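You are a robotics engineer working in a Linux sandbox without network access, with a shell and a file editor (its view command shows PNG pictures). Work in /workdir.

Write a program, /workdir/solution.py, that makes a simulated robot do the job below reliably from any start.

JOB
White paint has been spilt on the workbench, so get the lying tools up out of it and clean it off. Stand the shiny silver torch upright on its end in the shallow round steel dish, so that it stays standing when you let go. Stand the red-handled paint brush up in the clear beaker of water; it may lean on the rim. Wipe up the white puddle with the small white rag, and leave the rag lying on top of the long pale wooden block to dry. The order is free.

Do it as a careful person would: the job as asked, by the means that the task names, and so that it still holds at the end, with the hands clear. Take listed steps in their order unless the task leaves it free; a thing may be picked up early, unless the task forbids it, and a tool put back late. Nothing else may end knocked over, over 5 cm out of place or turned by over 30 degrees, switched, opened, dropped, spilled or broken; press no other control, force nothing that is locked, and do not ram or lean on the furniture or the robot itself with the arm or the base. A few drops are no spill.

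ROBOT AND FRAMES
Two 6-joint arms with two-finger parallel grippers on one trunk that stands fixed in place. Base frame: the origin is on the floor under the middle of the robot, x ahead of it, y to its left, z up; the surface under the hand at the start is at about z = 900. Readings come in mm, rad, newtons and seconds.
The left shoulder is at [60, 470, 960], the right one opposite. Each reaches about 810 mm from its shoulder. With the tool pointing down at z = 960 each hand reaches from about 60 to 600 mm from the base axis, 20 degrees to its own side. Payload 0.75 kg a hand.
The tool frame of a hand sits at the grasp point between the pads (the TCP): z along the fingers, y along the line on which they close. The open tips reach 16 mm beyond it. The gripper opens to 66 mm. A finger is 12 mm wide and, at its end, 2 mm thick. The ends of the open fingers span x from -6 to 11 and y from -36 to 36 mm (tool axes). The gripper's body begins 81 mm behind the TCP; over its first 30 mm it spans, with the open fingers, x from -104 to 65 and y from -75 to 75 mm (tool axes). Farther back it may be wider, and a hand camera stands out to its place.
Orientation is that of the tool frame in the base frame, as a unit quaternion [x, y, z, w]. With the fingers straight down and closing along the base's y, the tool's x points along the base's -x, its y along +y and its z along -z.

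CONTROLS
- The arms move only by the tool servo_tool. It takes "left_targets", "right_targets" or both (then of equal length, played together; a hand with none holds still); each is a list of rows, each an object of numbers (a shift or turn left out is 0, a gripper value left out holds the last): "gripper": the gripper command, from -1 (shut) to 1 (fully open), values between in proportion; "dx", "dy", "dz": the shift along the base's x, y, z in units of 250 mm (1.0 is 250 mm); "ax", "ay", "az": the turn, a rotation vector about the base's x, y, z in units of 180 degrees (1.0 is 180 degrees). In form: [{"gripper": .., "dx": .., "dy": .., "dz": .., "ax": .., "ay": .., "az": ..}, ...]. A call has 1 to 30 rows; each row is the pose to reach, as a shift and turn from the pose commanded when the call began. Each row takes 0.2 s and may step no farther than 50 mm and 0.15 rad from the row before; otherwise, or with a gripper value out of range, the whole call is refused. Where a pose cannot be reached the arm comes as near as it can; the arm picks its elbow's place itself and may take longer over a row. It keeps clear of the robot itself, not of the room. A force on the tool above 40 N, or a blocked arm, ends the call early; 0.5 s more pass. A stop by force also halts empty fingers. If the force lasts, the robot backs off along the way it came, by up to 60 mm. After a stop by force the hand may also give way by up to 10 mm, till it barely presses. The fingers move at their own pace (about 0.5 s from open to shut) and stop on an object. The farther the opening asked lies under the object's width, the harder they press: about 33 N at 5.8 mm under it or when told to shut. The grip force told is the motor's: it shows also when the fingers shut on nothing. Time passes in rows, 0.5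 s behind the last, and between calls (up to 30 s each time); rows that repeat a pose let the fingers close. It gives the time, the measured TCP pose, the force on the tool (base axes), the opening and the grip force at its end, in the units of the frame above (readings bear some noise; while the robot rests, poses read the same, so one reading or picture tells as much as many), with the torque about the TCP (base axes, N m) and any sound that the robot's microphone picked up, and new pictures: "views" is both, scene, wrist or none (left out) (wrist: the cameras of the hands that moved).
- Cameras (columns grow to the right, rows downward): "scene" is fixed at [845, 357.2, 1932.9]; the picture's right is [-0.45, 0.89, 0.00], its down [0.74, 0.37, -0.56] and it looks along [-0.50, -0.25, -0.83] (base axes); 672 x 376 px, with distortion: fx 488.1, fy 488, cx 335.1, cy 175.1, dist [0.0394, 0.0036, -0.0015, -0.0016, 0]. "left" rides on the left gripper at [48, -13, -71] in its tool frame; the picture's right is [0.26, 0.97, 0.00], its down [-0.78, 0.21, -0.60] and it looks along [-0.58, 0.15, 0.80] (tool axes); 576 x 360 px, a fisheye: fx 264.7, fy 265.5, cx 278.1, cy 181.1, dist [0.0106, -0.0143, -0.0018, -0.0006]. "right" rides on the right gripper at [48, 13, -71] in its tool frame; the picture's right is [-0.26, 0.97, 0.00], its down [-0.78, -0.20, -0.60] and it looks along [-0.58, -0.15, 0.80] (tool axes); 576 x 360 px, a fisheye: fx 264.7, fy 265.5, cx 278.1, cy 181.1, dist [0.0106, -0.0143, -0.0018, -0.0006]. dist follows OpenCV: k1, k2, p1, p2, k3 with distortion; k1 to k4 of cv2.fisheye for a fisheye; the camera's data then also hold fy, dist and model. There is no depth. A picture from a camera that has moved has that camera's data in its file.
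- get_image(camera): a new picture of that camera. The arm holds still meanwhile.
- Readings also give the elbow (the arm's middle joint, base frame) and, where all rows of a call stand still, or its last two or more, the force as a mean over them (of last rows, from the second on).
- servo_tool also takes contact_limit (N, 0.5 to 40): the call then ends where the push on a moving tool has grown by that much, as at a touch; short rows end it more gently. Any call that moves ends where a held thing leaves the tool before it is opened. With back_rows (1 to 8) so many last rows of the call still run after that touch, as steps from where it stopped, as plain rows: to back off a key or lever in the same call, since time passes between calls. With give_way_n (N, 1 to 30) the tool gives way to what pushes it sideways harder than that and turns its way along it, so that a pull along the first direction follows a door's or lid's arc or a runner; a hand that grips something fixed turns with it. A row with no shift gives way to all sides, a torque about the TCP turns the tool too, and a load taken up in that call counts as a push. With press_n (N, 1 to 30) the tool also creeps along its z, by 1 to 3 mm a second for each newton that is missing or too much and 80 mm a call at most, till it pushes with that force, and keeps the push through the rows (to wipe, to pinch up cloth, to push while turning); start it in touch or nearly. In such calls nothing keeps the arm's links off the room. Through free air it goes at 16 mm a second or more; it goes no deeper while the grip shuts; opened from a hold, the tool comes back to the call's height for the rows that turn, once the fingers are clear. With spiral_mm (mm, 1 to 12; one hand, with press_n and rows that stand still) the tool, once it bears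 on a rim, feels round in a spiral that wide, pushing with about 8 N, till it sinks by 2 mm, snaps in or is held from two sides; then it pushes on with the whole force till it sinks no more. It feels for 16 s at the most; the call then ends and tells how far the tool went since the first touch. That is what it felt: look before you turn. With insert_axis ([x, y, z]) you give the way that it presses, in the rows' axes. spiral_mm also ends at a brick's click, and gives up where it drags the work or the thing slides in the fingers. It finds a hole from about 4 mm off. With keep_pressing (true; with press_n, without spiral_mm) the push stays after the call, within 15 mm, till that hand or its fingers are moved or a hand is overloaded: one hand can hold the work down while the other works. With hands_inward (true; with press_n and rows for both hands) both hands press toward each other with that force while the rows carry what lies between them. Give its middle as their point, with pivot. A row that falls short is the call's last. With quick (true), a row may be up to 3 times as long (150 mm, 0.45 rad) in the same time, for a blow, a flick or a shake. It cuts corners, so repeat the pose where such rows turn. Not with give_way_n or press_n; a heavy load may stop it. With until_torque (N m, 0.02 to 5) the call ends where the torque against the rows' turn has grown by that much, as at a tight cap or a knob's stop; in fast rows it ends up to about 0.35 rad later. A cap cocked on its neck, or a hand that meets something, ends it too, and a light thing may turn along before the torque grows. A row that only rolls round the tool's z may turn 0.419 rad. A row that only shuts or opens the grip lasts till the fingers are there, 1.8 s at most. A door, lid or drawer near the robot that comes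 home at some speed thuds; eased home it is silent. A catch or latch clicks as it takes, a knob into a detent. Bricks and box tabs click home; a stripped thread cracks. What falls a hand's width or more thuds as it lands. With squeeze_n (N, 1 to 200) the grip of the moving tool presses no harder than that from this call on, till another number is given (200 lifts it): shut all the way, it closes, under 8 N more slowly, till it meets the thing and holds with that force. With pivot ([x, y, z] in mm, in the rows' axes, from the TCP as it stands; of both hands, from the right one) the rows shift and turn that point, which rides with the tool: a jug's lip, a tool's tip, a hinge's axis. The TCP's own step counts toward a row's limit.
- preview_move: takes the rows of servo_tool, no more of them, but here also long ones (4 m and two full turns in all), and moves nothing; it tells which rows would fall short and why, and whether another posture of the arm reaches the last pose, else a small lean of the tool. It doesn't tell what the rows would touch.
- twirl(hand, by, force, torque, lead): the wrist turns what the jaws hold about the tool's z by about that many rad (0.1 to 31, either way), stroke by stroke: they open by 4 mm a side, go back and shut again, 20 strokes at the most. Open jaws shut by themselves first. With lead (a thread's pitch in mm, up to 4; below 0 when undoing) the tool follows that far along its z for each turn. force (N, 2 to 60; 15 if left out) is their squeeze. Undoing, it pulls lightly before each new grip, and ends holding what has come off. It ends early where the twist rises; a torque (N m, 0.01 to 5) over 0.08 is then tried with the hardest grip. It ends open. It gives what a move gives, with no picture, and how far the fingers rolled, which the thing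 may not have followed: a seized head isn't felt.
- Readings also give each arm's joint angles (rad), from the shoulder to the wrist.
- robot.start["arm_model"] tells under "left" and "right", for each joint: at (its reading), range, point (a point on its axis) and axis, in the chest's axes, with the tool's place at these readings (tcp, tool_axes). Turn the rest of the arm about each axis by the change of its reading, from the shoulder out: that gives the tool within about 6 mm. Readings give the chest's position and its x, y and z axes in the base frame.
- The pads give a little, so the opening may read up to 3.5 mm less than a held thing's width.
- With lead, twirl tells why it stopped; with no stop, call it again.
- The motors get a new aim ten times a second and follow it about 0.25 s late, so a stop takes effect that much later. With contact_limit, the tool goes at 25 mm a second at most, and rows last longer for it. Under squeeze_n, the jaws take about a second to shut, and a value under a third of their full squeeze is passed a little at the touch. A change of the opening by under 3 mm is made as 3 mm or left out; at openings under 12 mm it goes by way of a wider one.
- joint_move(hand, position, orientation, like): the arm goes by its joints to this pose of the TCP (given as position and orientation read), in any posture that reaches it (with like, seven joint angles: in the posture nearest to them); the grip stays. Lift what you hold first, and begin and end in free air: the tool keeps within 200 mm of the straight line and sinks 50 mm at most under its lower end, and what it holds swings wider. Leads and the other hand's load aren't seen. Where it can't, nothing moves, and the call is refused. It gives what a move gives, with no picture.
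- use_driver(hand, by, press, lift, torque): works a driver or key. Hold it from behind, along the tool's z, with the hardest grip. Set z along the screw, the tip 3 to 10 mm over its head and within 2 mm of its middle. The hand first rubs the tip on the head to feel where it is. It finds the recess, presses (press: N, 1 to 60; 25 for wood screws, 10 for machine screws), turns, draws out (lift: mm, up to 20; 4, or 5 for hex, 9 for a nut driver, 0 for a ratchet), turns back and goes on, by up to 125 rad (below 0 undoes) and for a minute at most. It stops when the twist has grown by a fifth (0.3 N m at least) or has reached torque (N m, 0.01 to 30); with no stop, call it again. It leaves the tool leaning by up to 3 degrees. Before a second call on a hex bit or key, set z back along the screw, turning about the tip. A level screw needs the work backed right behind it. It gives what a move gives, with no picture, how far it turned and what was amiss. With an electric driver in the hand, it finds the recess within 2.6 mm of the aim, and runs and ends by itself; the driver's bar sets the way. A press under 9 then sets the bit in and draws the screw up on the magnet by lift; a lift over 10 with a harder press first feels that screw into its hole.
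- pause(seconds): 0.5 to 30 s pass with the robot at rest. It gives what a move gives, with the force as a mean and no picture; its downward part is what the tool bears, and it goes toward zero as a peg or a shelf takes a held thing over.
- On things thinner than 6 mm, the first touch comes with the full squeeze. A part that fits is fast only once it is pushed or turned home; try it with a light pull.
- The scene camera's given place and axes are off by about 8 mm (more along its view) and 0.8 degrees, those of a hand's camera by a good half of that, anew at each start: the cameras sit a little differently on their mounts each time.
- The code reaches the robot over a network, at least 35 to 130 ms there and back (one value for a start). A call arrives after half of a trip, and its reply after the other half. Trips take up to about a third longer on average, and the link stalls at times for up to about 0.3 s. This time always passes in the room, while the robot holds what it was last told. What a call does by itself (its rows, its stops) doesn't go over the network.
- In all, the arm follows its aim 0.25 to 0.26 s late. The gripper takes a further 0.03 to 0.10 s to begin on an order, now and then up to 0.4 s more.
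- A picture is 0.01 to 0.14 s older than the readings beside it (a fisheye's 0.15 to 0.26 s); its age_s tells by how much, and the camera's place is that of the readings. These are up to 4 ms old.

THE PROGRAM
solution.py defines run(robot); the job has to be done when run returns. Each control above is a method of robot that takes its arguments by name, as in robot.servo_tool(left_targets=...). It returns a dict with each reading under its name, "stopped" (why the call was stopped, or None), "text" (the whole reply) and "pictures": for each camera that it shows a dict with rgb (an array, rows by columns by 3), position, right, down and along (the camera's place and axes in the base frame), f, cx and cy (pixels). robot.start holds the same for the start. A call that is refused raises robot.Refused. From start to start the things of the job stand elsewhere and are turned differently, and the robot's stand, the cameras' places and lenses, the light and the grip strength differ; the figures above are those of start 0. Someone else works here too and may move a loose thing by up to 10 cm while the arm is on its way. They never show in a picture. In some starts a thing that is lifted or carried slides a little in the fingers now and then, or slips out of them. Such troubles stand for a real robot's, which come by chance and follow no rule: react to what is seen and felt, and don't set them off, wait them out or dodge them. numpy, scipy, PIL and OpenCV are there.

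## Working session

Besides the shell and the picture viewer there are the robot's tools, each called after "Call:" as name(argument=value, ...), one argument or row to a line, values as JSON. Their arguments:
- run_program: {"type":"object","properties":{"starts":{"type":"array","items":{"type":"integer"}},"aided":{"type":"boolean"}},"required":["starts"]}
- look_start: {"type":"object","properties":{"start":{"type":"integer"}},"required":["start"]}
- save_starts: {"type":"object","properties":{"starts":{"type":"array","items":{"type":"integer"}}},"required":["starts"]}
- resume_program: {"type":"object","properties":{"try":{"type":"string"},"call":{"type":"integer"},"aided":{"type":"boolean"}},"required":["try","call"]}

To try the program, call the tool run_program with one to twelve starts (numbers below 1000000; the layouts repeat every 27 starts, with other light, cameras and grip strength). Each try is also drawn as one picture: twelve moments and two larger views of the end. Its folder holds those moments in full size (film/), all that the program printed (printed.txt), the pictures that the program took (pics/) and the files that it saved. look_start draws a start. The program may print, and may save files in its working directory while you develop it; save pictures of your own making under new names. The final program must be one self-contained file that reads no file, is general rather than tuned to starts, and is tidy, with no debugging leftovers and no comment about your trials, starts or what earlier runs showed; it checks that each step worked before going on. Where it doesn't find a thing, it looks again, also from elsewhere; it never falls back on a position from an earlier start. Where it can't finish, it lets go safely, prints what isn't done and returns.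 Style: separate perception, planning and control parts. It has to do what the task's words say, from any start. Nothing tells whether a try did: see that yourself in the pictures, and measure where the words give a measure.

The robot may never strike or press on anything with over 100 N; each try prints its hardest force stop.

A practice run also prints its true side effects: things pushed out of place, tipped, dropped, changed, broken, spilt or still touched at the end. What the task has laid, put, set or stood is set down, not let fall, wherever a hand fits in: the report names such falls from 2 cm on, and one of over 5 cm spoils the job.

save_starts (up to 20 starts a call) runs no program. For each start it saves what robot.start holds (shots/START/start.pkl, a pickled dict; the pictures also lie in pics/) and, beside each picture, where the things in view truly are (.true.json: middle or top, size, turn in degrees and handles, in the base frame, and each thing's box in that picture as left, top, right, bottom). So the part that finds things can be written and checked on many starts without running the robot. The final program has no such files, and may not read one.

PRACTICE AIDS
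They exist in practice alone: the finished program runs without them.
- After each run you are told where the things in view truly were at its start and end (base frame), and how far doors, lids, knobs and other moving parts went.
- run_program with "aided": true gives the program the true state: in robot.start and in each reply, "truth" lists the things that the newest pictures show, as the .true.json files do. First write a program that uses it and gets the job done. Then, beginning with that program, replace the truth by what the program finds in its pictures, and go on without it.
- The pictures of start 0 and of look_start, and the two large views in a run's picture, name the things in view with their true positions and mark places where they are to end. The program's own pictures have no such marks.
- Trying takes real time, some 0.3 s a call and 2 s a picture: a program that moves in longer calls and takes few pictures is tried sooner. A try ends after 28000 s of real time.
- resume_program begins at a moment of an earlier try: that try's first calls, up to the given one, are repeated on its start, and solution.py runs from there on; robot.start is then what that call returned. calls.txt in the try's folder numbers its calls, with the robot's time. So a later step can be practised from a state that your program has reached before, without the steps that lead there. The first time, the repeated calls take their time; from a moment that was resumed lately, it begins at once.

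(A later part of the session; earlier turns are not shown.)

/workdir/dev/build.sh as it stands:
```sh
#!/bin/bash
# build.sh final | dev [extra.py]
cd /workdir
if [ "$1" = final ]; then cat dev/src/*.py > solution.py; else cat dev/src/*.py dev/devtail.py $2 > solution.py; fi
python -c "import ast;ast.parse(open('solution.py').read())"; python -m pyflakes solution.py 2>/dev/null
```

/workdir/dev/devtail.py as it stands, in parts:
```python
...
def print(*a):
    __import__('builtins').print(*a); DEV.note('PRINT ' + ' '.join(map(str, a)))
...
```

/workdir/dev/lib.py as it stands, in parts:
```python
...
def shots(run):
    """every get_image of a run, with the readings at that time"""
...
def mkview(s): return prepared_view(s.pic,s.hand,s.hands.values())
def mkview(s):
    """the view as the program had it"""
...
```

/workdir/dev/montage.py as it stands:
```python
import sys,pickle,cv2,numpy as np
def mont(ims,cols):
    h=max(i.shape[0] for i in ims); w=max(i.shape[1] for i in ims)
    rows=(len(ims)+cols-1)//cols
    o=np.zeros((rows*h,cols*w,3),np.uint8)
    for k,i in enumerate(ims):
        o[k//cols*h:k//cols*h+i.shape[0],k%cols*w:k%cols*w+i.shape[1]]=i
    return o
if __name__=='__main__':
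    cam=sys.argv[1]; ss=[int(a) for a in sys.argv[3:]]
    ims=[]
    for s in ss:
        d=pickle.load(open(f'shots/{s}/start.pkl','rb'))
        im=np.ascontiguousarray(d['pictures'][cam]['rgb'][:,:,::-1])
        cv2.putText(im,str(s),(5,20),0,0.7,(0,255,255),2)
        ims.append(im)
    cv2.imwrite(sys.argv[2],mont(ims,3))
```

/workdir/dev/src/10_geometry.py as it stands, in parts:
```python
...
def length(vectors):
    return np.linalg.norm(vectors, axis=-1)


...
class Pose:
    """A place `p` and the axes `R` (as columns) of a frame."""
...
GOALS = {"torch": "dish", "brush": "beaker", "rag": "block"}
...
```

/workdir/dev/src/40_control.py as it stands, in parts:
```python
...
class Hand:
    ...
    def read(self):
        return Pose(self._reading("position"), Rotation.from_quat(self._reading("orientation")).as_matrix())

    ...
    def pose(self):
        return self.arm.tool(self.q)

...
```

```bash
cd /workdir; cat dev/src/50_job.py
```

```text
# ======================================================================================
# The job
# ======================================================================================

PARKED = {side: Pose(SHOULDERS[side] + (220, 0, 240), pointing(0, 0)) for side in SIDES}
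SURVEY_POINTS = {"left": ((450, 400), (470, 130)), "right": ((450, -380), (450, -110))}
# Surveys take turns at these viewpoints: how much farther out they look, and from how far aside.
SURVEY_VARIANTS = ((0, 0.0), (70, 0.3), (-50, -0.3))
SQUEEZES = {"torch": 200, "brush": 200, "rag": 2}
RAG_PINCH, RAG_RELEASE = 12.0, 42.0
WIPING_ROUNDS = 20
TRIES_PER_CHORE = 5
# What it costs, on the planner's scale, to lay a thing down elsewhere and take it up again.
DETOUR_COST = 18.0


class Job:
    """Does the chores one by one. After a setback it lets go, surveys the bench and tries again."""

    def __init__(self, robot):
        self.link = Link(robot)
        self.hands = {side: Hand(self.link, side) for side in SIDES}
        self.eyes = Eyes(self.link, self.hands)
        self.variants = itertools.cycle(SURVEY_VARIANTS)
        self.way_out = None  # where to lay the held thing if it has to be let go
        self.wiped, self.paint_left = False, []

    # --- Getting about ---

    def other(self, hand):
        return next(other for other in self.hands.values() if other is not hand)

    def planner(self, hand, without=None, keep_clear=()):
        balls = np.vstack([self.other(hand).balls(), *keep_clear])
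        return Planner(hand.arm, hand.q, Obstacles(self.eyes.things, balls, (without, hand.held)))

    def go(self, hand, goal):
        """Takes the hand to a pose by a free way."""
        planner = self.planner(hand)
        joints = None if goal is None else planner.joints(goal)
        if joints is None:
            raise Setback(f"the {hand.side} arm cannot reach the place")
        hand.travel(planner.route(joints, hand.load), gently=bool(hand.held))

    def park(self, *hands):
        for hand in hands or self.hands.values():
            if hand.pose.distance_to(PARKED[hand.side]) > 30 or hand.pose.angle_to(PARKED[hand.side]) > 0.3:
                self.go(hand, PARKED[hand.side])

    def watch(self, hand, point, height=300.0, sidestep=0.0, keep_clear=()):
        """Takes the hand's camera to where it sees the point, if there is room."""
        lookout = self.planner(hand, keep_clear=keep_clear).lookout(on_bench(point), height, sidestep)
        if lookout is not None:
            self.go(hand, lookout)

    # --- Looking ---

    def survey(self):
        outward, sidestep = next(self.variants)
        self.park()
        scene, = self.eyes.look("scene")
        views = []
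        for side, hand in self.hands.items():
            for x, y in SURVEY_POINTS[side]:
                self.watch(hand, (x + outward, y), sidestep=sidestep * JOINT_SIGNS[side][0])
                views += self.eyes.look(side)
            self.park(hand)
        if not self.eyes.take_stock(scene, views):
            raise Setback("the pictures of the bench do not fit together")

    def place_of(self, name):
        if name not in self.eyes.things:
            raise Setback(f"the {name} was not found")
        return self.eyes.things[name]

    def follow(self, name, *cameras):
        if not self.eyes.follow(name, self.eyes.look(*cameras)):
            raise Setback(f"the {name} is no longer in sight")

    # --- Handling ---

    def best_plan(self, name, thing, sequels):
        """The cost, the grasp, the sequel and the hand of the best way to take a thing from a pose and go on."""
        return min(((*plan_grasp(self.planner(hand, name), name, thing, sequels), hand) for hand in self.hands.values()),
                   key=cost_of)

    def make_handy(self, name, goal, sequels):
        """If a thing lies so that no hand can well take it to its goal, lays it down where one can."""
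        thing = self.place_of(name)
        direct_cost = self.best_plan(name, thing, sequels)[0]
        if direct_cost < DETOUR_COST:
            return
        others = Obstacles(self.eyes.things, self.hands["left"].balls(), (name,))
        places = [(self.best_plan(name, pose, sequels)[0], pose) for pose in places_near(name, thing, others)
                  if self.eyes.has_room(name, pose)]
        moves = partial(moving_options, places)
        if places and self.best_plan(name, thing, moves)[0] + DETOUR_COST < direct_cost:
            hand = self.fetch(name, goal, moves)
            self.way_out = cheapest(moves(self.planner(hand), hand.hold)) or self.way_out
            self.let_go(hand)
            self.eyes.things[name] = self.way_out.thing
            self.park()

    def fetch(self, name, goal, sequels):
        """Picks a thing up with the hand that can best go on with it, while the other one watches the goal."""
        first_cost, grasp, sequel, hand = self.best_plan(name, self.place_of(name), sequels)
        if math.isinf(first_cost):
            raise Setback(f"no hand can take the {name} to its place")
        needed = [hand.arm.balls(hand.arm.joints(pose)) + (0, 0, 0, 45) for pose in [grasp.tool, *sequel.poses]]
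        self.watch(self.other(hand), goal.p, 260, keep_clear=needed)
        for _ in range(3):
            if self.pick(hand, name, grasp):
                return hand
            self.watch(hand, grasp.thing.p, 240)
            self.follow(name, hand.side, "scene")
            cost, grasp, _ = plan_grasp(self.planner(hand, name), name, self.place_of(name), sequels)
            if cost > first_cost + DETOUR_COST:
                break
        raise Setback(f"the {name} has moved")

    def pick(self, hand, name, grasp):
        """Grips a lying thing and lifts it. Returns False if, on the way, it is not seen where it was."""
        self.go(hand, grasp.look)
        for _ in range(3):
            arrived = hand.pose.distance_to(grasp.near) < 10
            if not self.eyes.confirm(name, self.eyes.look(hand.side)):
                return False
            grasp = grasp.following(self.place_of(name))
            if arrived:
                break
            hand.settle(grasp.near)
        if name == "torch":
            hand.settle(grasp.tool.shifted(14 * UP), within=2)
            hand.slide(grasp.tool, step=4)
        else:
            hand.touch_down(grasp.tool, (3, 6, 9), keep=3)
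        self.eyes.note_gripped(name)
        if name == "rag":
            hand.grip(RAG_PINCH)
        hand.grip(squeeze=SQUEEZES[name])
        if not hand.grips(name):
            raise Setback(f"the fingers missed the {name}")
        self.way_out = Placing(grasp.tool @ grasp.hold, grasp.hold, 70.0)
        hand.note_hold(name, grasp.hold if name == "rag" else hand.pose.inverse() @ grasp.tool @ grasp.hold)
        hand.slide(hand.pose.shifted(12 * UP), step=4)
        hand.slide(hand.pose.shifted(60 * UP))
        self.check_grip(hand)
        return True

    def check_grip(self, hand, view=None):
        if not hand.grips(hand.held):
            raise Setback(f"the {hand.held} is no longer in the fingers")
        if hand.held != "rag" and not self.eyes.check_hold(hand, view or self.eyes.look(hand.side)[0]):
            raise Setback(f"the {hand.held} does not sit well in the fingers")

    def hover(self, hand, options):
        """Brings the held thing over its goal, till a fresh look finds both where they are thought to be."""
        goal, watchers, stepped_aside = GOALS[hand.held], (self.other(hand).side, "scene"), False
        for looks in range(7):
            placing = cheapest(options(self.place_of(goal), self.planner(hand), hand.hold))
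            if placing is None:
                raise Setback(f"the {goal} is out of reach")
            distance, angle = hand.pose.distance_to(placing.hover), hand.pose.angle_to(placing.hover)
            if not looks or distance > 60 or angle > 0.4:
                self.go(hand, placing.hover)
            hand.settle(placing.hover)
            if looks and distance < 12 and angle < 0.1:
                return placing
            own, *others = self.eyes.look(hand.side, *watchers)
            self.check_grip(hand, own)
            if not self.eyes.follow(goal, others) and not stepped_aside:
                self.go(hand, self.planner(hand).aside(hand.pose))
                self.follow(goal, hand.side, *watchers)
                stepped_aside = True
        raise Setback(f"the {hand.held} does not come to rest over the {goal}")

    def lower(self, hand, placing):
        """Lowers the held torch or brush into its vessel, checking on the way how it sits in the fingers."""
        for height in np.arange(placing.rise - 30, 10, -50):
            hand.slide(placing.seat.shifted(height * UP), step=8)
            self.check_grip(hand)
            placing = replace(placing, hold=hand.hold)
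        if hand.held == "brush":
            hand.settle(placing.seat.shifted(14 * UP), within=2)
            hand.slide(placing.seat, step=3)
        elif not hand.touch_down(placing.seat, range(-5, 32, 4)):
            raise Setback("the torch does not touch the floor of the dish")

    def verify(self, hand, name):
        """Checks from near by, and if need be from above, that the thing is in its place."""
        if not self.eyes.check_placed(name, self.eyes.look(hand.side)):
            hand.slide(hand.pose.shifted(80 * UP), step=20)
            self.watch(hand, self.place_of(GOALS[name]).p, 330)
            if not self.eyes.check_placed(name, self.eyes.look(hand.side, self.other(hand).side, "scene")):
                raise Setback(f"the {name} did not stay in its place")

    def let_go(self, hand):
        """Lays down what the hand still holds, and backs the open fingers out."""
        if hand.held and hand.grips(hand.held):
            seat = seat_for(self.planner(hand), self.way_out, hand.hold)
            self.go(hand, seat.shifted(self.way_out.rise * UP))
            hand.touch_down(seat, range(-6, 10, 3))
        hand.release()
        if hand.pose.p[2] < BENCH + BRUSH_LENGTH:
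            hand.slide(backed_out(hand.pose))

    # --- The chores ---

    def stand(self, name):
        """Stands the torch in the dish or the brush in the beaker."""
        options, goal = partial(standing_options, name), self.place_of(GOALS[name])
        self.make_handy(name, goal, partial(options, goal))
        hand = self.fetch(name, goal, partial(options, goal))
        if name == "brush":
            hand.slide(hand.pose.shifted(70 * UP), step=18)
        placing = self.hover(hand, options)
        try:
            self.lower(hand, placing)
        except Setback:
            if hand.grips(name):
                hand.slide(placing.hover, step=8)
            raise
        hand.release()
        self.eyes.things[name] = placing.thing
        hand.slide(backed_out(hand.pose))
        self.verify(hand, name)

    def wipe(self, hand):
        """Wipes the puddle, then dabs at the rest for as long as the rag takes more: a wet rag would smear it."""
        puddle, cameras = self.place_of("puddle"), (self.other(hand).side, "scene")
        least, idle = math.inf, 0
        for count in range(WIPING_ROUNDS):
            wiping = cheapest(wiping_options(puddle, self.planner(hand), hand.hold))
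            if wiping is None:
                raise Setback("the puddle is out of reach")
            self.go(hand, wiping.aside)
            self.check_grip(hand)
            paint = Paint(self.eyes.look(*cameras), puddle.p)
            if not paint.in_sight:
                raise Setback("the puddle is hidden")
            if paint.area < 1000 and not self.paint_left:
                self.eyes.things.pop("puddle")
                raise Setback("there is no puddle where one was thought to be")
            self.paint_left.append(paint.area)
            wet = paint.area < 0.45 * self.paint_left[0] or count > 5
            least, idle = (paint.area, 0) if paint.area < least - 25 else (least, idle + wet)
            if paint.area < 30 or idle == 3:
                break
            for poses in [[wiping.dab(paint.deepest, count)]] if wet else wiping.strokes(count):
                self.stroke(hand, poses)
        self.wiped = True

    def stroke(self, hand, poses):
        """Draws the rag through the poses, or lets it soak if there is only one."""
        self.go(hand, poses[0].shifted(40 * UP))
        if not hand.touch_down(poses[0], (4, 7, 10), keep=1):
            raise Setback("the rag does not reach the bench")
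        if len(poses) == 1:
            self.link.rest(30)
        else:
            hand.rub(*[pose.shifted((hand.pose.p[2] - poses[0].p[2] - 1) * UP) for pose in poses], step=2.4)
        hand.slide(hand.pose.shifted(45 * UP))

    def clean(self):
        """Wipes the puddle up and lays the rag on the block."""
        puddle = None if self.wiped else self.place_of("puddle")
        block = self.place_of("block")
        hand = self.fetch("rag", puddle or block, partial(wiping_options, puddle) if puddle else partial(laying_options, block))
        if not self.wiped:
            self.wipe(hand)
        placing = self.hover(hand, laying_options)
        hand.touch_down(placing.seat, (1, 4, 7))
        hand.slide(hand.pose.shifted(2 * UP), step=2)
        hand.release(RAG_RELEASE)
        hand.slide(hand.pose.shifted(25 * UP), in_view_of(hand.pose))
        hand.release()
        self.verify(hand, "rag")

    def open_chores(self):
        chores = {"the torch does not stand in the dish": ("torch" in self.eyes.placed, partial(self.stand, "torch")),
                  "the puddle is not wiped, or the rag not on the block": (self.wiped and "rag" in self.eyes.placed, self.clean),
                  "the brush does not stand in the beaker": ("brush" in self.eyes.placed, partial(self.stand, "brush"))}
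        return {lack: chore for lack, (done, chore) in chores.items() if not done}

    def attempt(self, step, *arguments):
        try:
            step(*arguments)
        except Setback as setback:
            print(f"Setback: {setback}.")
            return False
        return True

    def do(self):
        tries = collections.Counter()
        while True:
            for hand in self.hands.values():
                self.attempt(self.let_go, hand)
            self.attempt(self.survey)
            chores = {lack: chore for lack, chore in self.open_chores().items() if tries[lack] < TRIES_PER_CHORE}
            if not chores:
                break
            for lack in sorted(chores, key=lambda lack: tries[lack] // 2):
                tries[lack] += 1
                if not (self.attempt(chores[lack]) and self.attempt(self.park)):
                    break
        for lack in self.open_chores():
            print(f"Not done: {lack}.")


def run(robot):
    Job(robot).do()
```

```bash
cd /workdir; cat dev/devtail.py; cat dev/lib.py; cat dev/sum.py; cat dev/edit.py; cat dev/pics.py; cat dev/exp/short.py; ls runs | tail -30
```

```text
# ---- development only ----
import pickle, traceback, time
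np.set_printoptions(precision=1, suppress=True, linewidth=200)
NAMES = {'torch': 'torch', 'steel parts dish': 'dish', 'paint brush': 'brush', 'water beaker': 'beaker', 'white rag': 'rag', 'maple offcut': 'block'}
class DEV:
    lines = []; log = []; job = None; truth = {}
    @staticmethod
    def take(reply):
        t = reply.get('truth')
        if isinstance(t, dict): t = t.get('things', [])
        for th in t or []:
            if th['name'] in NAMES: DEV.truth[NAMES[th['name']]] = th
    @staticmethod
    def note(text):
        DEV.lines.append('%d t%.0f %s' % (len(DEV.log), DEV.job.link.readings['clock'], text))
        DEV.log[-1][3].setdefault('notes', []).append(text)
    @staticmethod
    def state(hand, goal=None):
        o = ' %s' % hand.side[0]
        if goal is not None: o += ' err%s%s' % (hand.pose.p - goal.p, np.degrees(turn_vector(hand.pose.R @ goal.R.T)))
        return o + ' F%s g%.1f/%.1f' % (hand._reading('wrist_force').round().astype(int), hand.gap, hand.squeeze)
    @staticmethod
    def versus(name, P):
        th = DEV.truth.get(name); o = ' at%s y%.0f t%.0f' % (P.p.round().astype(int), math.degrees(P.yaw), math.degrees(math.asin(np.clip(-P.R[2, 0], -1, 1))))
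        return o if th is None else o + ' d%s ty%s tt%s' % ((P.p - th['centre']).round().astype(int), th.get('yaw'), th.get('tilt'))
def wrap(owner, name, after):
    old = owner[name] if isinstance(owner, dict) else getattr(owner, name)
    def new(*a, **k):
        r = old(*a, **k); after(r, *a, **k); return r
    owner.__setitem__(name, new) if isinstance(owner, dict) else setattr(owner, name, new)
def logged_call(r, self, control, **k):
    DEV.log.append((control, k, r, {})); DEV.take(r)
    if r.get('stopped') and 'as much as was asked' not in r['stopped']: DEV.note('STOP ' + r['stopped'][:110])
    if 'sound' in r and r['sound']: DEV.note('SOUND %s' % str(r['sound'])[:80])
wrap(Link, 'call', logged_call)
def logged_view(v, self, camera):
    DEV.log[-1][3].update(pose=(v.pose.p, v.pose.R), inliers=getattr(v, 'inliers', None), unknowns={s: h.arm.unknowns for s, h in self.hands.items()},
                          holds={s: (h.held, h.hold.p, h.hold.R) for s, h in self.hands.items() if h.held}, things={n: (P.p, P.R) for n, P in self.things.items()})
    if hasattr(v, 'offset') and (v.inliers < 45 or np.abs(v.offset[:3]).max() > 5): DEV.note('reg %s %s%s n%d' % (camera, v.offset[:3].round().astype(int), np.degrees(v.offset[3:]), v.inliers))
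wrap(Eyes, '_view', logged_view)
def logged_init(r, self, robot): DEV.job = self; DEV.log.append(('start', {}, robot.start, {})); DEV.take(robot.start)
wrap(Job, '__init__', logged_init)
wrap(globals(), 'find_resting', lambda r, name, shape, views, area, resting, avoid=(): DEV.note('rest %s n%d l%.0f m%.2f%s' % (name, len(area.xy), resting.p[2] - RESTING[name].p[2], r[1], DEV.versus(name, r[0]))))
wrap(globals(), 'find_standing', lambda r, name, views, vessel: DEV.note('stand %s m%.2f%s' % (name, r[1], DEV.versus(name, r[0]))))
wrap(globals(), 'find_held', lambda r, name, view, tool, hold: DEV.note('held %s m%.2f ch%s%s%s' % (name, r[1], r[0].p - hold.p, np.degrees(hold.offset_to(r[0])[3:]), DEV.versus(name, tool @ r[0]))))
wrap(globals(), 'plan_grasp', lambda r, planner, name, thing, sequels: r[1] is not None and DEV.note('plan %s %s cost%.1f along%.0f tilt%.2f' % (name, planner.side, r[0], r[1].hold.inverse().p[0], math.asin(r[1].hold.R[2, 0]))))
wrap(Hand, 'touch_down', lambda r, self, goal, *a, **k: DEV.note('touch %s%s' % (r, DEV.state(self, goal))))
wrap(Hand, 'grip', lambda r, self, gap=0, squeeze=0: DEV.note('grip %s z%.1f%s' % (gap, self.pose.p[2] - tip_depth(self.pose), DEV.state(self))))
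wrap(Paint, '__init__', lambda r, self, views, centre: DEV.note('paint %.0f at%s%s' % (self.area, self.deepest[:2].round().astype(int), DEV.state(DEV.job.hands['left']))))
def print(*a):
    __import__('builtins').print(*a); DEV.note('PRINT ' + ' '.join(map(str, a)))
_run = run
def run(robot):
    t0 = time.process_time()
    try: _run(robot)
    except ZeroDivisionError: pass
    except Exception: print(traceback.format_exc())
    finally:
        DEV.note('END cpu %.0f mem %d' % (time.process_time() - t0, __import__('resource').getrusage(0).ru_maxrss // 1024))
        pickle.dump(DEV.log, open('log.pkl', 'wb')); open('notes.txt', 'w').write('\n'.join(DEV.lines) + '\n')
import sys,time,glob,pickle,json; sys.path.insert(0,'/workdir/dev')
from montage import mont
for f in sorted(glob.glob('/workdir/dev/src/*.py')): exec(compile(open(f).read(),f,'exec'))
np.set_printoptions(precision=1,suppress=True,linewidth=200)
NAMES={'torch':'torch','steel parts dish':'dish','paint brush':'brush','water beaker':'beaker','white rag':'rag','maple offcut':'block'}
class Shot: pass
class FakeLink:
    def __init__(s,r): s.readings=r
def shots(run):
    """every get_image of a run, with the readings at that time"""
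    log=pickle.load(open(run+'/log.pkl','rb')); st={}; out=[]; T={}
    for i,(n,k,r,ex) in enumerate(log):
        st={**st,**{a:b for a,b in r.items() if a not in('pictures','truth')}}
        for t in r.get('truth') or []:
            if t['name'] in NAMES: T={**T,NAMES[t['name']]:t}
        if n!='get_image': continue
        s=Shot(); s.i=i+1; s.cam=k['camera']; s.pic=r['pictures'][s.cam]; s.hands={h:Hand(FakeLink(st),h) for h in SIDES}; s.hand=s.hands.get(s.cam)
        s.ex=ex; s.truth=T; s.seen=[NAMES[t['name']] for t in r.get('truth') or [] if t['name'] in NAMES]; s.notes=' '.join(ex.get('notes',[])); s.t=st['clock']; out.append(s)
    return out
def bgr(v): return np.ascontiguousarray(np.clip(v,0,255).astype(np.uint8)[:,:,::-1])
def save(ims,cols,name='m0'): cv2.imwrite(f'/workdir/view/{name}.png',mont(ims,cols))
def mkview(s): return prepared_view(s.pic,s.hand,s.hands.values())
def mkview(s):
    """the view as the program had it"""
    v=View(s.pic)
    for h in SIDES: s.hands[h].arm.unknowns=s.ex['unknowns'][h]
    if s.hand is not None:
        v.mount_on(s.hand.side,s.hand.q,s.hand.read); v.hide_fingers(s.hand.read,s.hand.gap); v.carry_to(Pose(*s.ex['pose'])@v.mount.inverse())
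    else: v.pose=Pose(*s.ex['pose'])
    for h in s.hands.values():
        if h.side in s.ex.get('holds',{}): n,p,R=s.ex['holds'][h.side]; h.held,h.hold=n,Pose(p,R)
        v.hide_balls(moved_balls(h.pose,h.load) if h is s.hand else h.balls()+(0,0,0,8))
    v.balance(); return v
DOWN=rot_y(math.pi/2)
def draw(img,view,shape,P,col=(0,255,0),k=1):
    eye=P.inverse().apply(view.pose.p)[None]
    if shape.edge_weight:
        a,b,sh=shape._outline(eye)
        for u in view.project(P.apply(a[0][sh[0]])): cv2.circle(img,(int((u[0]+.5)*k),int((u[1]+.5)*k)),1,col,-1)
    for t,w,pts in shape.patches:
        for u in view.project(P.apply(pts)): cv2.circle(img,(int((u[0]+.5)*k),int((u[1]+.5)*k)),1,(255,0,0) if w>0 else (255,0,255),-1)
def crop(view,shape,P,half=100,size=340,extra=()):
    u=view.project(P.p); r=half*view.focal[0]/length(P.p-view.pose.p); k=size/2/r
    M=np.array([[k,0,size/2-k*u[0]],[0,k,size/2-k*u[1]]]); im=cv2.warpAffine(bgr(view.rgb*(0.6+0.4*view.free[...,None])),M,(size,size),flags=cv2.INTER_CUBIC)
    for shp,Q,col in ((shape,P,(0,255,0)),)+tuple(extra):
        eye=Q.inverse().apply(view.pose.p)[None]
        if shp.edge_weight:
            a,b,sh=shp._outline(eye); pts=a[0][sh[0]]
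        else: pts=np.vstack([p for _,_,p in shp.patches])
        for w in view.project(Q.apply(pts)): cv2.circle(im,tuple(int(round(x)) for x in M@(*w,1)),1,col,-1)
    return im
def survey_views(run):
    """scene + hand views of the first survey, adjusted like the program does"""
    S=shots(run)[:5]; vs=[]
    for s in S:
        s.ex=dict(s.ex); vs.append(mkview(s))
    BenchMap(vs); return S,vs
import sys,re,glob
for run in [r for a in sys.argv[1:] for r in sorted(glob.glob('/workdir/runs/%s*'%a),key=lambda r:int(r.split('start')[1]))]:
    if not __import__('os').path.exists(run+'/notes.txt'): print('==',run,'NO NOTES'); continue
    L=open(run+'/notes.txt').read().split('\n'); print('==',run.split('/')[-1],L[-2])
    m={}
    for l in L:
        g=re.match(r'\d+ t\d+ (rest|held|stand) (\w+) .*?m(-?\d\.\d\d)',l)
        if g: m.setdefault(g[1][0]+g[2],[]).append(g[3][-2:] if g[3][0]!='-' else '00')
    print('  ',' '.join('%s:%s'%(k,','.join(v)) for k,v in m.items()))
    print('   plan',' '.join(''.join(l.split()[3:5])+l.split()[5][4:] for l in L if ' plan ' in l),'| paint',','.join(l.split()[3] for l in L if ' paint ' in l))
    for l in L:
        if 'PRINT' in l or 'STOP' in l or 'SOUND' in l or 'touch False' in l: print('  ',l.replace('stopped in ','')[:105])
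def edit(p,*pairs):
    p='/workdir/dev/src/'+[f for f in __import__('os').listdir('/workdir/dev/src') if f.startswith(p)][0]; s=open(p).read()
    for a,b in pairs:
        assert s.count(a)==1,(p,a,s.count(a)); s=s.replace(a,b)
    open(p,'w').write(s)
exec(open('/workdir/dev/lib.py').read())
# pics.py cols scale RUN:i,j,k RUN:...   (notes call numbers; nearest get_image at or after)
cols=int(sys.argv[1]); k=float(sys.argv[2]); ims=[]
for a in sys.argv[3:]:
    run,idx=a.split(':'); S=shots('/workdir/runs/'+run)
    for i in idx.split(','):
        s=[s for s in S if s.i>=int(i)][0]; im=cv2.resize(bgr(s.pic['rgb']),None,fx=k,fy=k,interpolation=cv2.INTER_AREA if k<1 else cv2.INTER_CUBIC)
        cv2.putText(im,'%s %d %s t%d'%(run,s.i,s.cam,s.t),(4,14),0,.45,(0,255,255)); ims.append(im)
save(ims,cols)

WIPING_ROUNDS = 2
034_start1
034_start10
034_start6
034_start7
034_start8
034_start9
035_start11
035_start12
035_start13
035_start14
035_start15
035_start8
036_start1
036_start10
036_start13
036_start16
036_start6
036_start7
037_start17
037_start18
037_start19
037_start20
038_start21
038_start22
038_start23
038_start24
039_start21
039_start24
039_start25
039_start26
```

```bash
cd /workdir; dev/build.sh final; for r in runs/03[5-9]_*; do echo "== $r"; grep -E "rest torch n3|reg |PRINT|grip 0 " $r/notes.txt | grep -v "reg scene" | head -14 | cut -c1-120; done | head -230
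```

```text
== runs/035_start11
25 t39 rest torch n3 l0 m0.72 at[407 177 919] y119 t-3 d[ 5 -4 -3] ty118.0 tt0
30 t43 rest torch n3 l0 m0.72 at[407 177 919] y120 t-3 d[ 5 -4 -3] ty118.0 tt0
35 t50 grip 0 z898.8 l F[ 4 -3  8] g26.4/33.2
46 t65 reg left [0 0 0][0. 0. 0.] n0
53 t70 reg left [0 0 0][0. 0. 0.] n0
64 t82 reg left [-3 -3 -2][ 0.1 -0.7  0.2] n43
82 t113 grip 0 z902.0 l F[-8  3  0] g7.8/3.9
144 t223 reg right [ 5  6 -2][ 0.5 -0.3  0.3] n105
155 t235 grip 0 z899.2 r F[-3 -4  0] g28.2/32.8
159 t239 reg right [5 1 0][-2.4 -0.1  3.1] n26
== runs/035_start12
25 t38 reg left [-4  7 -3][ 0.1  0.3 -0.2] n95
25 t38 rest torch n3 l0 m0.74 at[367 116 919] y91 t-3 d[ 3  1 -3] ty91.0 tt0
29 t42 reg left [ 2  2 -4][0.8 0.3 0.6] n39
29 t42 rest torch n3 l0 m0.75 at[368 114 919] y91 t-3 d[ 4 -1 -3] ty91.0 tt0
33 t47 grip 0 z905.7 l F[-1  3  8] g26.0/30.8
37 t51 reg left [-1  2  1][-0.2 -0.3  0. ] n36
42 t60 reg left [0 0 0][0. 0. 0.] n0
49 t65 reg left [-2  1  0][ 1.3 -0.7 -1.8] n2
57 t73 reg left [-2  6 -9][ 2.4 -0.5  2.2] n35
63 t88 reg left [-5  6 -2][ 0.  -0.2  0.4] n177
73 t101 grip 0 z901.7 l F[-4  0  1] g8.1/4.2
145 t215 grip 0 z897.7 r F[-5 -3 11] g27.6/30.9
155 t230 reg right [5 0 1][ 0.1 -0.2 -0.3] n86
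164 t237 reg right [ 0 -1  5][ 0.7 -0.2  0.2] n93
== runs/035_start13
25 t38 rest torch n3 l0 m0.74 at[374 311 919] y2 t-3 d[-3 -2 -3] ty2.0 tt0
28 t41 rest torch n3 l0 m0.73 at[375 311 919] y2 t-3 d[-2 -2 -3] ty2.0 tt0
31 t45 grip 0 z900.6 l F[0 2 6] g28.7/20.2
41 t60 reg left [ -6 -10   1][-0.3  0.4 -0.8] n82
85 t111 grip 0 z897.4 l F[ 4 -2 10] g12.2/2.0
150 t222 reg right [-5 -7 -2][-0.1  0.5 -0.1] n138
158 t231 grip 0 z900.7 r F[-3 -1  9] g29.4/19.7
167 t243 reg right [0 0 0][0. 0. 0.] n0
172 t247 reg right [ 1 -1 -1][-0.1 -0.3 -0.3] n17
177 t250 reg right [ 0  6 -3][-0.4 -0.8 -0.4] n33
206 t288 PRINT Setback: the torch was not found.
224 t317 PRINT Setback: the torch was not found.
242 t342 PRINT Setback: the torch was not found.
260 t370 PRINT Setback: the torch was not found.
== runs/035_start14
25 t36 reg left [ 5  8 -1][0.6 1.  0.5] n88
25 t36 rest torch n3 l0 m0.23 at[400 170 919] y157 t-3 d[ 36 -68  -3] ty62.0 tt0
29 t41 rest torch n3 l0 m0.44 at[351 219 919] y49 t-3 d[-13 -19  -3] ty62.0 tt0
32 t47 rest torch n3 l0 m0.75 at[358 239 919] y63 t-3 d[-6  1 -3] ty62.0 tt0
36 t51 rest torch n3 l0 m0.80 at[357 240 919] y62 t-3 d[-7  2 -3] ty62.0 tt0
40 t56 grip 0 z899.7 l F[ 4 -5  9] g27.8/25.2
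84 t114 grip 0 z899.3 l F[-1  0  0] g6.2/17.8
157 t220 grip 0 z897.1 r F[-1  1 19] g28.2/25.0
168 t236 reg right [0 0 0][0. 0. 0.] n0
175 t241 reg right [0 0 0][0. 0. 0.] n0
178 t245 reg right [0 0 0][0. 0. 0.] n0
== runs/035_start15
25 t39 rest torch n3 l0 m0.75 at[295 214 919] y-123 t-3 d[-3 -3 -3] ty-123.0 tt0
28 t43 rest torch n3 l0 m0.78 at[300 222 919] y-123 t-3 d[ 2  5 -3] ty-123.0 tt0
31 t47 grip 0 z900.0 l F[ 3 -1  8] g26.8/26.0
42 t62 reg left [-4 -4  8][-1.3 -0.1 -0.6] n73
74 t108 grip 0 z898.7 l F[-6  5  4] g10.7/2.7
152 t243 grip 0 z898.0 r F[0 1 0] g28.1/25.9
163 t259 reg right [0 0 0][0. 0. 0.] n0
169 t264 reg right [0 0 0][0. 0. 0.] n0
172 t267 reg right [-6  6  1][ 0.7 -0.2  1.2] n51
== runs/035_start8
26 t44 reg left [-10   7   0][-0. -0. -0.] n169
26 t44 rest torch n3 l0 m0.74 at[392 229 919] y153 t-3 d[-3  0 -3] ty153.0 tt0
29 t47 rest torch n3 l0 m0.78 at[392 229 919] y153 t-3 d[-3  0 -3] ty153.0 tt0
34 t54 grip 0 z899.4 l F[ 3 -2  8] g29.0/32.7
45 t69 reg left [0 0 0][0. 0. 0.] n0
52 t75 reg left [0 0 0][0. 0. 0.] n0
65 t89 reg left [0 0 0][0. 0. 0.] n0
82 t118 grip 0 z897.1 l F[2 0 9] g10.9/2.3
161 t246 grip 0 z896.2 r F[-2 -2 11] g29.0/33.0
171 t260 reg right [ 2 -2 -2][ 0.4 -0.6 -0.9] n16
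176 t264 reg right [0 0 0][0. 0. 0.] n0
181 t267 reg right [0 0 0][0. 0. 0.] n0
184 t271 reg right [0 0 0][0. 0. 0.] n0
== runs/036_start1
25 t41 rest torch n3 l0 m0.51 at[398 180 919] y103 t-3 d[  9 -23  -3] ty105.0 tt0
29 t48 rest torch n3 l0 m0.50 at[401 183 919] y100 t-3 d[ 12 -20  -3] ty105.0 tt0
32 t56 rest torch n3 l0 m0.70 at[389 208 919] y106 t-3 d[ 0  5 -3] ty105.0 tt0
37 t61 rest torch n3 l0 m0.65 at[391 202 919] y106 t-3 d[ 2 -1 -3] ty105.0 tt0
41 t66 grip 0 z903.0 l F[ 3 -7 15] g26.6/30.3
64 t94 reg left [ 1  1 -1][-0.1 -0.  -0.2] n36
79 t121 grip 0 z898.8 l F[ 4 -2 10] g11.8/1.7
154 t237 grip 0 z899.3 r F[1 1 0] g27.7/31.2
164 t253 reg right [0 0 2][ 0.1  0.2 -0. ] n37
== runs/036_start10
26 t42 reg left [ 9 -1 -4][ 1.  -1.1 -0.1] n115
26 t42 rest torch n3 l0 m0.71 at[340 166 919] y-160 t-3 d[-3 -3 -3] ty-160.0 tt0
29 t45 rest torch n3 l0 m0.72 at[342 166 919] y-159 t-3 d[-1 -3 -3] ty-160.0 tt0
33 t50 grip 0 z899.3 l F[1 0 7] g26.5/31.9
75 t106 grip 0 z896.9 l F[-5  2  0] g8.9/2.1
159 t240 grip 0 z899.5 r F[-2 -1  3] g28.9/32.0
170 t254 reg right [ 0  1 -2][-0.2 -0.4  0.1] n26
176 t258 reg right [ 1 -1 -2][ 0.3 -0.1  0.2] n33
179 t262 reg right [-3 -2 -5][ 0.5 -0.5 -0.3] n36
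== runs/036_start13
25 t38 rest torch n3 l0 m0.73 at[374 311 919] y2 t-3 d[-3 -2 -3] ty2.0 tt0
28 t41 rest torch n3 l0 m0.73 at[383 311 919] y3 t-3 d[ 6 -2 -3] ty2.0 tt0
31 t46 grip 0 z901.2 l F[ 1 -2 10] g28.0/19.8
33 t49 PRINT Setback: the thing slipped out of the fingers.
58 t88 rest torch n3 l0 m0.73 at[364 293 919] y0 t-3 d[-3  2 -1] ty3.0 tt72
61 t92 rest torch n3 l0 m0.69 at[370 294 919] y1 t-3 d[ 3  3 -1] ty3.0 tt72
64 t96 grip 0 z901.5 l F[0 0 6] g28.7/20.1
89 t125 reg left [ 1 -2  1][-0.1  0.2 -0.3] n31
103 t149 grip 0 z898.4 l F[ 4  2 10] g10.8/2.7
168 t263 reg right [-5 -5 -1][-0.1  0.4 -0.1] n137
175 t270 grip 0 z903.0 r F[-15  -6   0] g29.0/19.9
184 t283 reg right [0 0 0][0. 0. 0.] n0
189 t287 reg right [0 0 0][0. 0. 0.] n0
192 t290 reg right [0 0 0][0. 0. 0.] n0
== runs/036_start16
25 t38 rest torch n3 l0 m0.51 at[460 295 919] y-81 t-3 d[ 10 -31   2] ty95.0 tt108
29 t44 rest torch n3 l0 m0.56 at[461 305 919] y94 t-3 d[ 11 -21   2] ty95.0 tt108
32 t52 rest torch n3 l0 m0.72 at[455 330 919] y98 t-3 d[5 4 2] ty95.0 tt108
37 t56 rest torch n3 l0 m0.72 at[456 324 919] y99 t-3 d[ 6 -2  2] ty95.0 tt108
41 t61 grip 0 z901.8 l F[ 5 -6 12] g26.4/33.3
51 t74 reg left [-2  3 -2][ 0.4 -0.2  1. ] n28
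52 t74 reg right [-2 -2 -7][ 0.1  0.1 -0. ] n133
57 t78 reg left [-2  5 -3][ 0.4 -0.2  0.8] n46
68 t91 PRINT Setback: the torch does not touch the floor of the dish.
102 t149 rest torch n3 l0 m0.73 at[459 313 919] y99 t-3 d[6 4 2] ty96.0 tt108
106 t152 rest torch n3 l0 m0.74 at[460 306 919] y99 t-3 d[ 7 -3  2] ty96.0 tt108
110 t157 grip 0 z900.1 l F[ 8 -5 10] g27.0/33.0
138 t188 reg left [-1  0 -1][-0.  -0.1 -0.1] n41
153 t214 grip 0 z901.5 l F[-14   6  -1] g5.8/26.3
== runs/036_start6
25 t37 rest torch n3 l0 m0.75 at[346 217 919] y-60 t-3 d[-4 -2 -3] ty-61.0 tt0
29 t41 rest torch n3 l0 m0.76 at[348 214 919] y-61 t-3 d[-2 -5 -3] ty-61.0 tt0
33 t46 grip 0 z902.1 l F[0 1 6] g28.8/33.2
44 t62 reg left [ 2 -8  4][-0.2 -0.  -0.6] n50
51 t67 reg left [1 0 5][-0.4  0.2 -0. ] n119
60 t79 PRINT Setback: the torch does not touch the floor of the dish.
93 t134 rest torch n3 l0 m0.76 at[340 238 919] y-61 t-3 d[-3 -2 -3] ty-61.0 tt0
96 t137 rest torch n3 l0 m0.76 at[342 235 919] y-61 t-3 d[-1 -5 -3] ty-61.0 tt0
99 t141 grip 0 z900.2 l F[1 0 7] g26.7/33.1
103 t145 reg left [0 0 0][0. 0. 0.] n0
103 t145 PRINT Setback: the torch does not sit well in the fingers.
145 t206 grip 0 z898.7 l F[-6  2  8] g6.7/12.1
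226 t323 grip 0 z900.8 r F[-1  2 16] g28.1/33.0
258 t369 rest torch n3 l0 m0.74 at[347 238 919] y-60 t-3 d[ 0 -7 -3] ty-60.0 tt0
== runs/036_start7
25 t39 rest torch n3 l0 m0.72 at[306 199 919] y-72 t-3 d[ 0 -3 -3] ty-73.0 tt0
28 t42 rest torch n3 l0 m0.73 at[306 200 919] y-72 t-3 d[ 0 -2 -3] ty-73.0 tt0
31 t46 grip 0 z901.3 l F[-2  2  6] g27.6/30.6
77 t110 grip 0 z899.6 l F[ 1 -1  0] g8.0/4.1
147 t219 grip 0 z898.6 r F[ 6  5 20] g28.2/30.9
157 t233 reg right [0 0 0][0. 0. 0.] n0
162 t237 reg right [0 0 0][0. 0. 0.] n0
== runs/037_start17
25 t40 rest torch n3 l0 m0.78 at[423 139 919] y17 t-3 d[-1  1 -3] ty16.0 tt0
29 t43 rest torch n3 l0 m0.76 at[423 139 919] y17 t-3 d[-1  1 -3] ty16.0 tt0
33 t49 grip 0 z900.9 l F[-1  2  5] g26.8/32.5
51 t80 rest torch n3 l0 m0.76 at[478 140 919] y-64 t-3 d[-1  3 -3] ty-64.0 tt0
56 t85 rest torch n3 l0 m0.76 at[480 138 919] y-63 t-3 d[ 1  1 -3] ty-64.0 tt0
61 t91 grip 0 z901.6 l F[ 8 -2 10] g26.6/33.3
70 t106 reg left [-6  1 -4][0.3 0.  0.1] n81
102 t151 grip 0 z900.7 r F[-10  -4  16] g50.2/33.1
104 t155 PRINT Setback: the thing slipped out of the fingers.
135 t202 grip 0 z900.9 r F[ 4  2 18] g50.0/32.8
162 t240 grip 0 z904.1 r F[6 1 1] g21.5/33.5
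174 t258 reg right [-3 -2 -6][-0.2  0.4  0.2] n97
== runs/037_start18
25 t39 reg left [ 0 -6 -1][ 0.5  0.1 -0.1] n92
25 t39 rest torch n3 l0 m0.76 at[456 116 919] y-89 t-3 d[ 1  2 -3] ty-89.0 tt0
29 t42 rest torch n3 l0 m0.75 at[456 112 919] y-89 t-3 d[ 1 -2 -3] ty-89.0 tt0
32 t47 grip 0 z899.7 l F[ 0 -1  6] g26.7/29.5
53 t80 rest torch n3 l0 m0.73 at[427  57 919] y-49 t-3 d[ 5 -5 -3] ty-49.0 tt0
57 t83 rest torch n3 l0 m0.75 at[426  59 919] y-49 t-3 d[ 4 -3 -3] ty-49.0 tt0
61 t88 grip 0 z899.1 l F[0 1 4] g26.5/30.3
100 t146 reg right [ 1 -5 -1][0.2 0.  0.1] n132
110 t157 grip 0 z900.3 r F[-2 -1 17] g50.4/30.1
112 t161 PRINT Setback: the thing slipped out of the fingers.
147 t217 grip 0 z899.5 r F[ 2  0 14] g50.0/29.9
178 t264 grip 0 z898.4 r F[-6 -3 16] g22.3/29.6
202 t288 reg right [ 0 -2  0][ 0.1 -0.1  0.1] n39
== runs/037_start19
25 t37 reg left [ 1 -6 -1][ 0.   0.2 -0.5] n127
25 t37 rest torch n3 l0 m0.69 at[366  57 919] y-87 t-3 d[-3  0 -3] ty-88.0 tt0
28 t40 rest torch n3 l0 m0.67 at[367  51 919] y-87 t-3 d[-2 -6 -3] ty-88.0 tt0
31 t44 grip 0 z898.2 l F[-1  1  6] g26.5/32.5
35 t48 reg left [-2  1  1][-0.6 -0.4  0.6] n43
48 t65 PRINT Setback: the torch does not sit well in the fingers.
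83 t122 rest torch n3 l0 m0.68 at[370  65 919] y-87 t-3 d[-3 -1 -3] ty-89.0 tt0
88 t126 rest torch n3 l0 m0.67 at[370  66 919] y-87 t-3 d[-3  0 -3] ty-89.0 tt0
91 t130 grip 0 z899.6 l F[ 5 -4  8] g28.0/32.7
130 t184 grip 0 z900.9 r F[ 6  3 16] g21.5/32.8
== runs/037_start20
25 t43 rest torch n3 l0 m0.77 at[369 120 919] y66 t-3 d[-4 -4 -3] ty65.0 tt0
28 t46 rest torch n3 l0 m0.75 at[369 121 919] y66 t-3 d[-4 -3 -3] ty65.0 tt0
31 t50 grip 0 z899.7 l F[0 0 7] g25.9/32.9
54 t86 rest torch n3 l0 m0.69 at[429 218 919] y105 t-3 d[-4  1 -3] ty105.0 tt0
58 t89 rest torch n3 l0 m0.67 at[427 223 919] y105 t-3 d[-6  6 -3] ty105.0 tt0
62 t94 grip 0 z899.3 l F[ 9 -7 10] g26.6/32.9
105 t154 grip 0 z898.5 r F[-1 -3  9] g23.1/33.1
114 t167 reg right [0 0 0][0. 0. 0.] n0
119 t170 reg right [0 0 0][0. 0. 0.] n0
125 t174 reg right [0 0 0][0. 0. 0.] n0
135 t187 reg right [ 0 -3 -2][ 0.5  0.3 -0.7] n24
== runs/038_start21
25 t38 rest torch n3 l0 m0.72 at[353 148 919] y-79 t-3 d[-5  4 -3] ty-80.0 tt0
28 t41 rest torch n3 l0 m0.73 at[355 142 919] y-79 t-3 d[-3 -2 -3] ty-80.0 tt0
31 t45 grip 0 z901.3 l F[-4  3  3] g27.5/31.4
40 t59 reg left [2 5 0][0.9 0.4 0.9] n71
63 t85 PRINT Setback: the torch did not stay in its place.
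87 t126 rest torch n3 l0 m0.58 at[432  68 919] y-26 t-3 d[  3  -9 -23] ty-26.0 tt105
91 t130 rest torch n3 l0 m0.40 at[414  62 919] y-31 t-3 d[-15 -15 -23] ty-26.0 tt105
91 t130 PRINT Setback: the torch has moved.
115 t172 PRINT Setback: the torch was not found.
137 t209 PRINT Setback: the torch was not found.
159 t245 rest torch n3 l0 m0.58 at[429  69 919] y-26 t-3 d[  0  -8 -23] ty-26.0 tt105
163 t249 rest torch n3 l0 m0.39 at[414  63 919] y-31 t-3 d[-15 -14 -23] ty-26.0 tt105
163 t249 PRINT Setback: the torch has moved.
183 t275 PRINT Not done: the torch does not stand in the dish.
== runs/038_start22
25 t41 rest torch n3 l0 m0.51 at[394 124 919] y100 t-3 d[-6 27 -3] ty-80.0 tt0
29 t45 rest torch n3 l0 m0.50 at[395 119 919] y99 t-3 d[-5 22 -3] ty-80.0 tt0
32 t49 rest torch n3 l0 m0.70 at[400  88 919] y-79 t-3 d[ 0 -9 -3] ty-80.0 tt0
35 t53 rest torch n3 l0 m0.67 at[401  79 919] y-80 t-3 d[  1 -18  -3] ty-80.0 tt0
38 t58 grip 0 z903.3 l F[-3  5  4] g26.1/32.8
42 t62 reg left [-3 -1  2][ 0.  -0.5 -0.1] n29
47 t72 reg left [ -7 -12  -2][-0.2  0.3 -1.2] n89
76 t104 PRINT Setback: the left arm cannot follow the line.
102 t155 PRINT Setback: the torch was not found.
124 t193 PRINT Setback: the torch was not found.
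146 t228 PRINT Setback: the torch was not found.
168 t266 PRINT Setback: the torch was not found.
186 t288 PRINT Not done: the torch does not stand in the dish.
== runs/038_start23
```

```bash
cd /workdir; cat > dev/t40.py <<'E'
exec(open('/workdir/dev/lib.py').read())
import re
# collect (look view, near view) pairs of picks
cases=[]
for run in sorted(glob.glob('/workdir/runs/03[4-9]_*')):
    try: S=shots(run)
    except Exception: continue
    for a,b in zip(S,S[1:]):
        ga=re.findall(r'rest (\w+) n3 l(-?\d+) m(-?\d\.\d\d)',a.notes); gb=re.findall(r'rest (\w+) n3 l(-?\d+) m(-?\d\.\d\d)',b.notes)
        if len(ga)==1 and len(gb)==1 and ga[0][0]==gb[0][0] and ga[0][0] in GOALS and a.cam==b.cam!='scene':
            name=ga[0][0]
            if name not in b.ex['things']: continue
            known=Pose(*b.ex['things'][name])
            va,vb=mkview(a),mkview(b)
            da,db=length(va.pose.p-known.p),length(vb.pose.p-known.p)
            if db<da-20 and db<190:
                for v in (va,vb): v.colour=v.colour.astype(np.float32); v.rgb=v.rgb.astype(np.uint8)
                cases.append(dict(run=run.split('/')[-1],i=b.i,name=name,known=(known.p,known.R),ma=float(ga[0][2]),mb=float(gb[0][2]),lift=int(ga[0][1]),
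                   va={k:(x if not isinstance(x,Pose) else (x.p,x.R)) for k,x in va.__dict__.items()},vb={k:(x if not isinstance(x,Pose) else (x.p,x.R)) for k,x in vb.__dict__.items()},
                   truth=b.truth.get(name),truth_a=a.truth.get(name)))
                print(cases[-1]['run'],b.i,name,ga[0][1:],gb[0][2],'%.0f %.0f'%(da,db))
pickle.dump(cases,open('/tmp/picks.pkl','wb'))
print(len(cases))
E
python dev/t40.py | awk '{print}' | tail -130 | cut -c1-70 | column -c 200
```

```text
bash: column: command not found
```

```bash
cd /workdir; python dev/t40.py > /tmp/t40.txt; wc -l /tmp/t40.txt; ls -la /tmp/picks.pkl; grep -c torch /tmp/t40.txt; grep -c brush /tmp/t40.txt; grep -c rag /tmp/t40.txt; tail -5 /tmp/t40.txt; nproc; free -g
```

```text
100 /tmp/t40.txt
-rw-r--r-- 1 agent agent 698233434 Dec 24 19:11 /tmp/picks.pkl
53
28
18
039_start26 103 torch ('25', '0.50') 0.49 176 123
039_start26 113 torch ('25', '0.49') 0.48 180 123
039_start26 124 torch ('25', '0.49') 0.49 181 124
039_start26 162 torch ('26', '0.50') 0.51 175 122
99
2
               total        used        free      shared  buff/cache   available
Mem:               3           0           1           0           1           3
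Swap:              0           0           0
```

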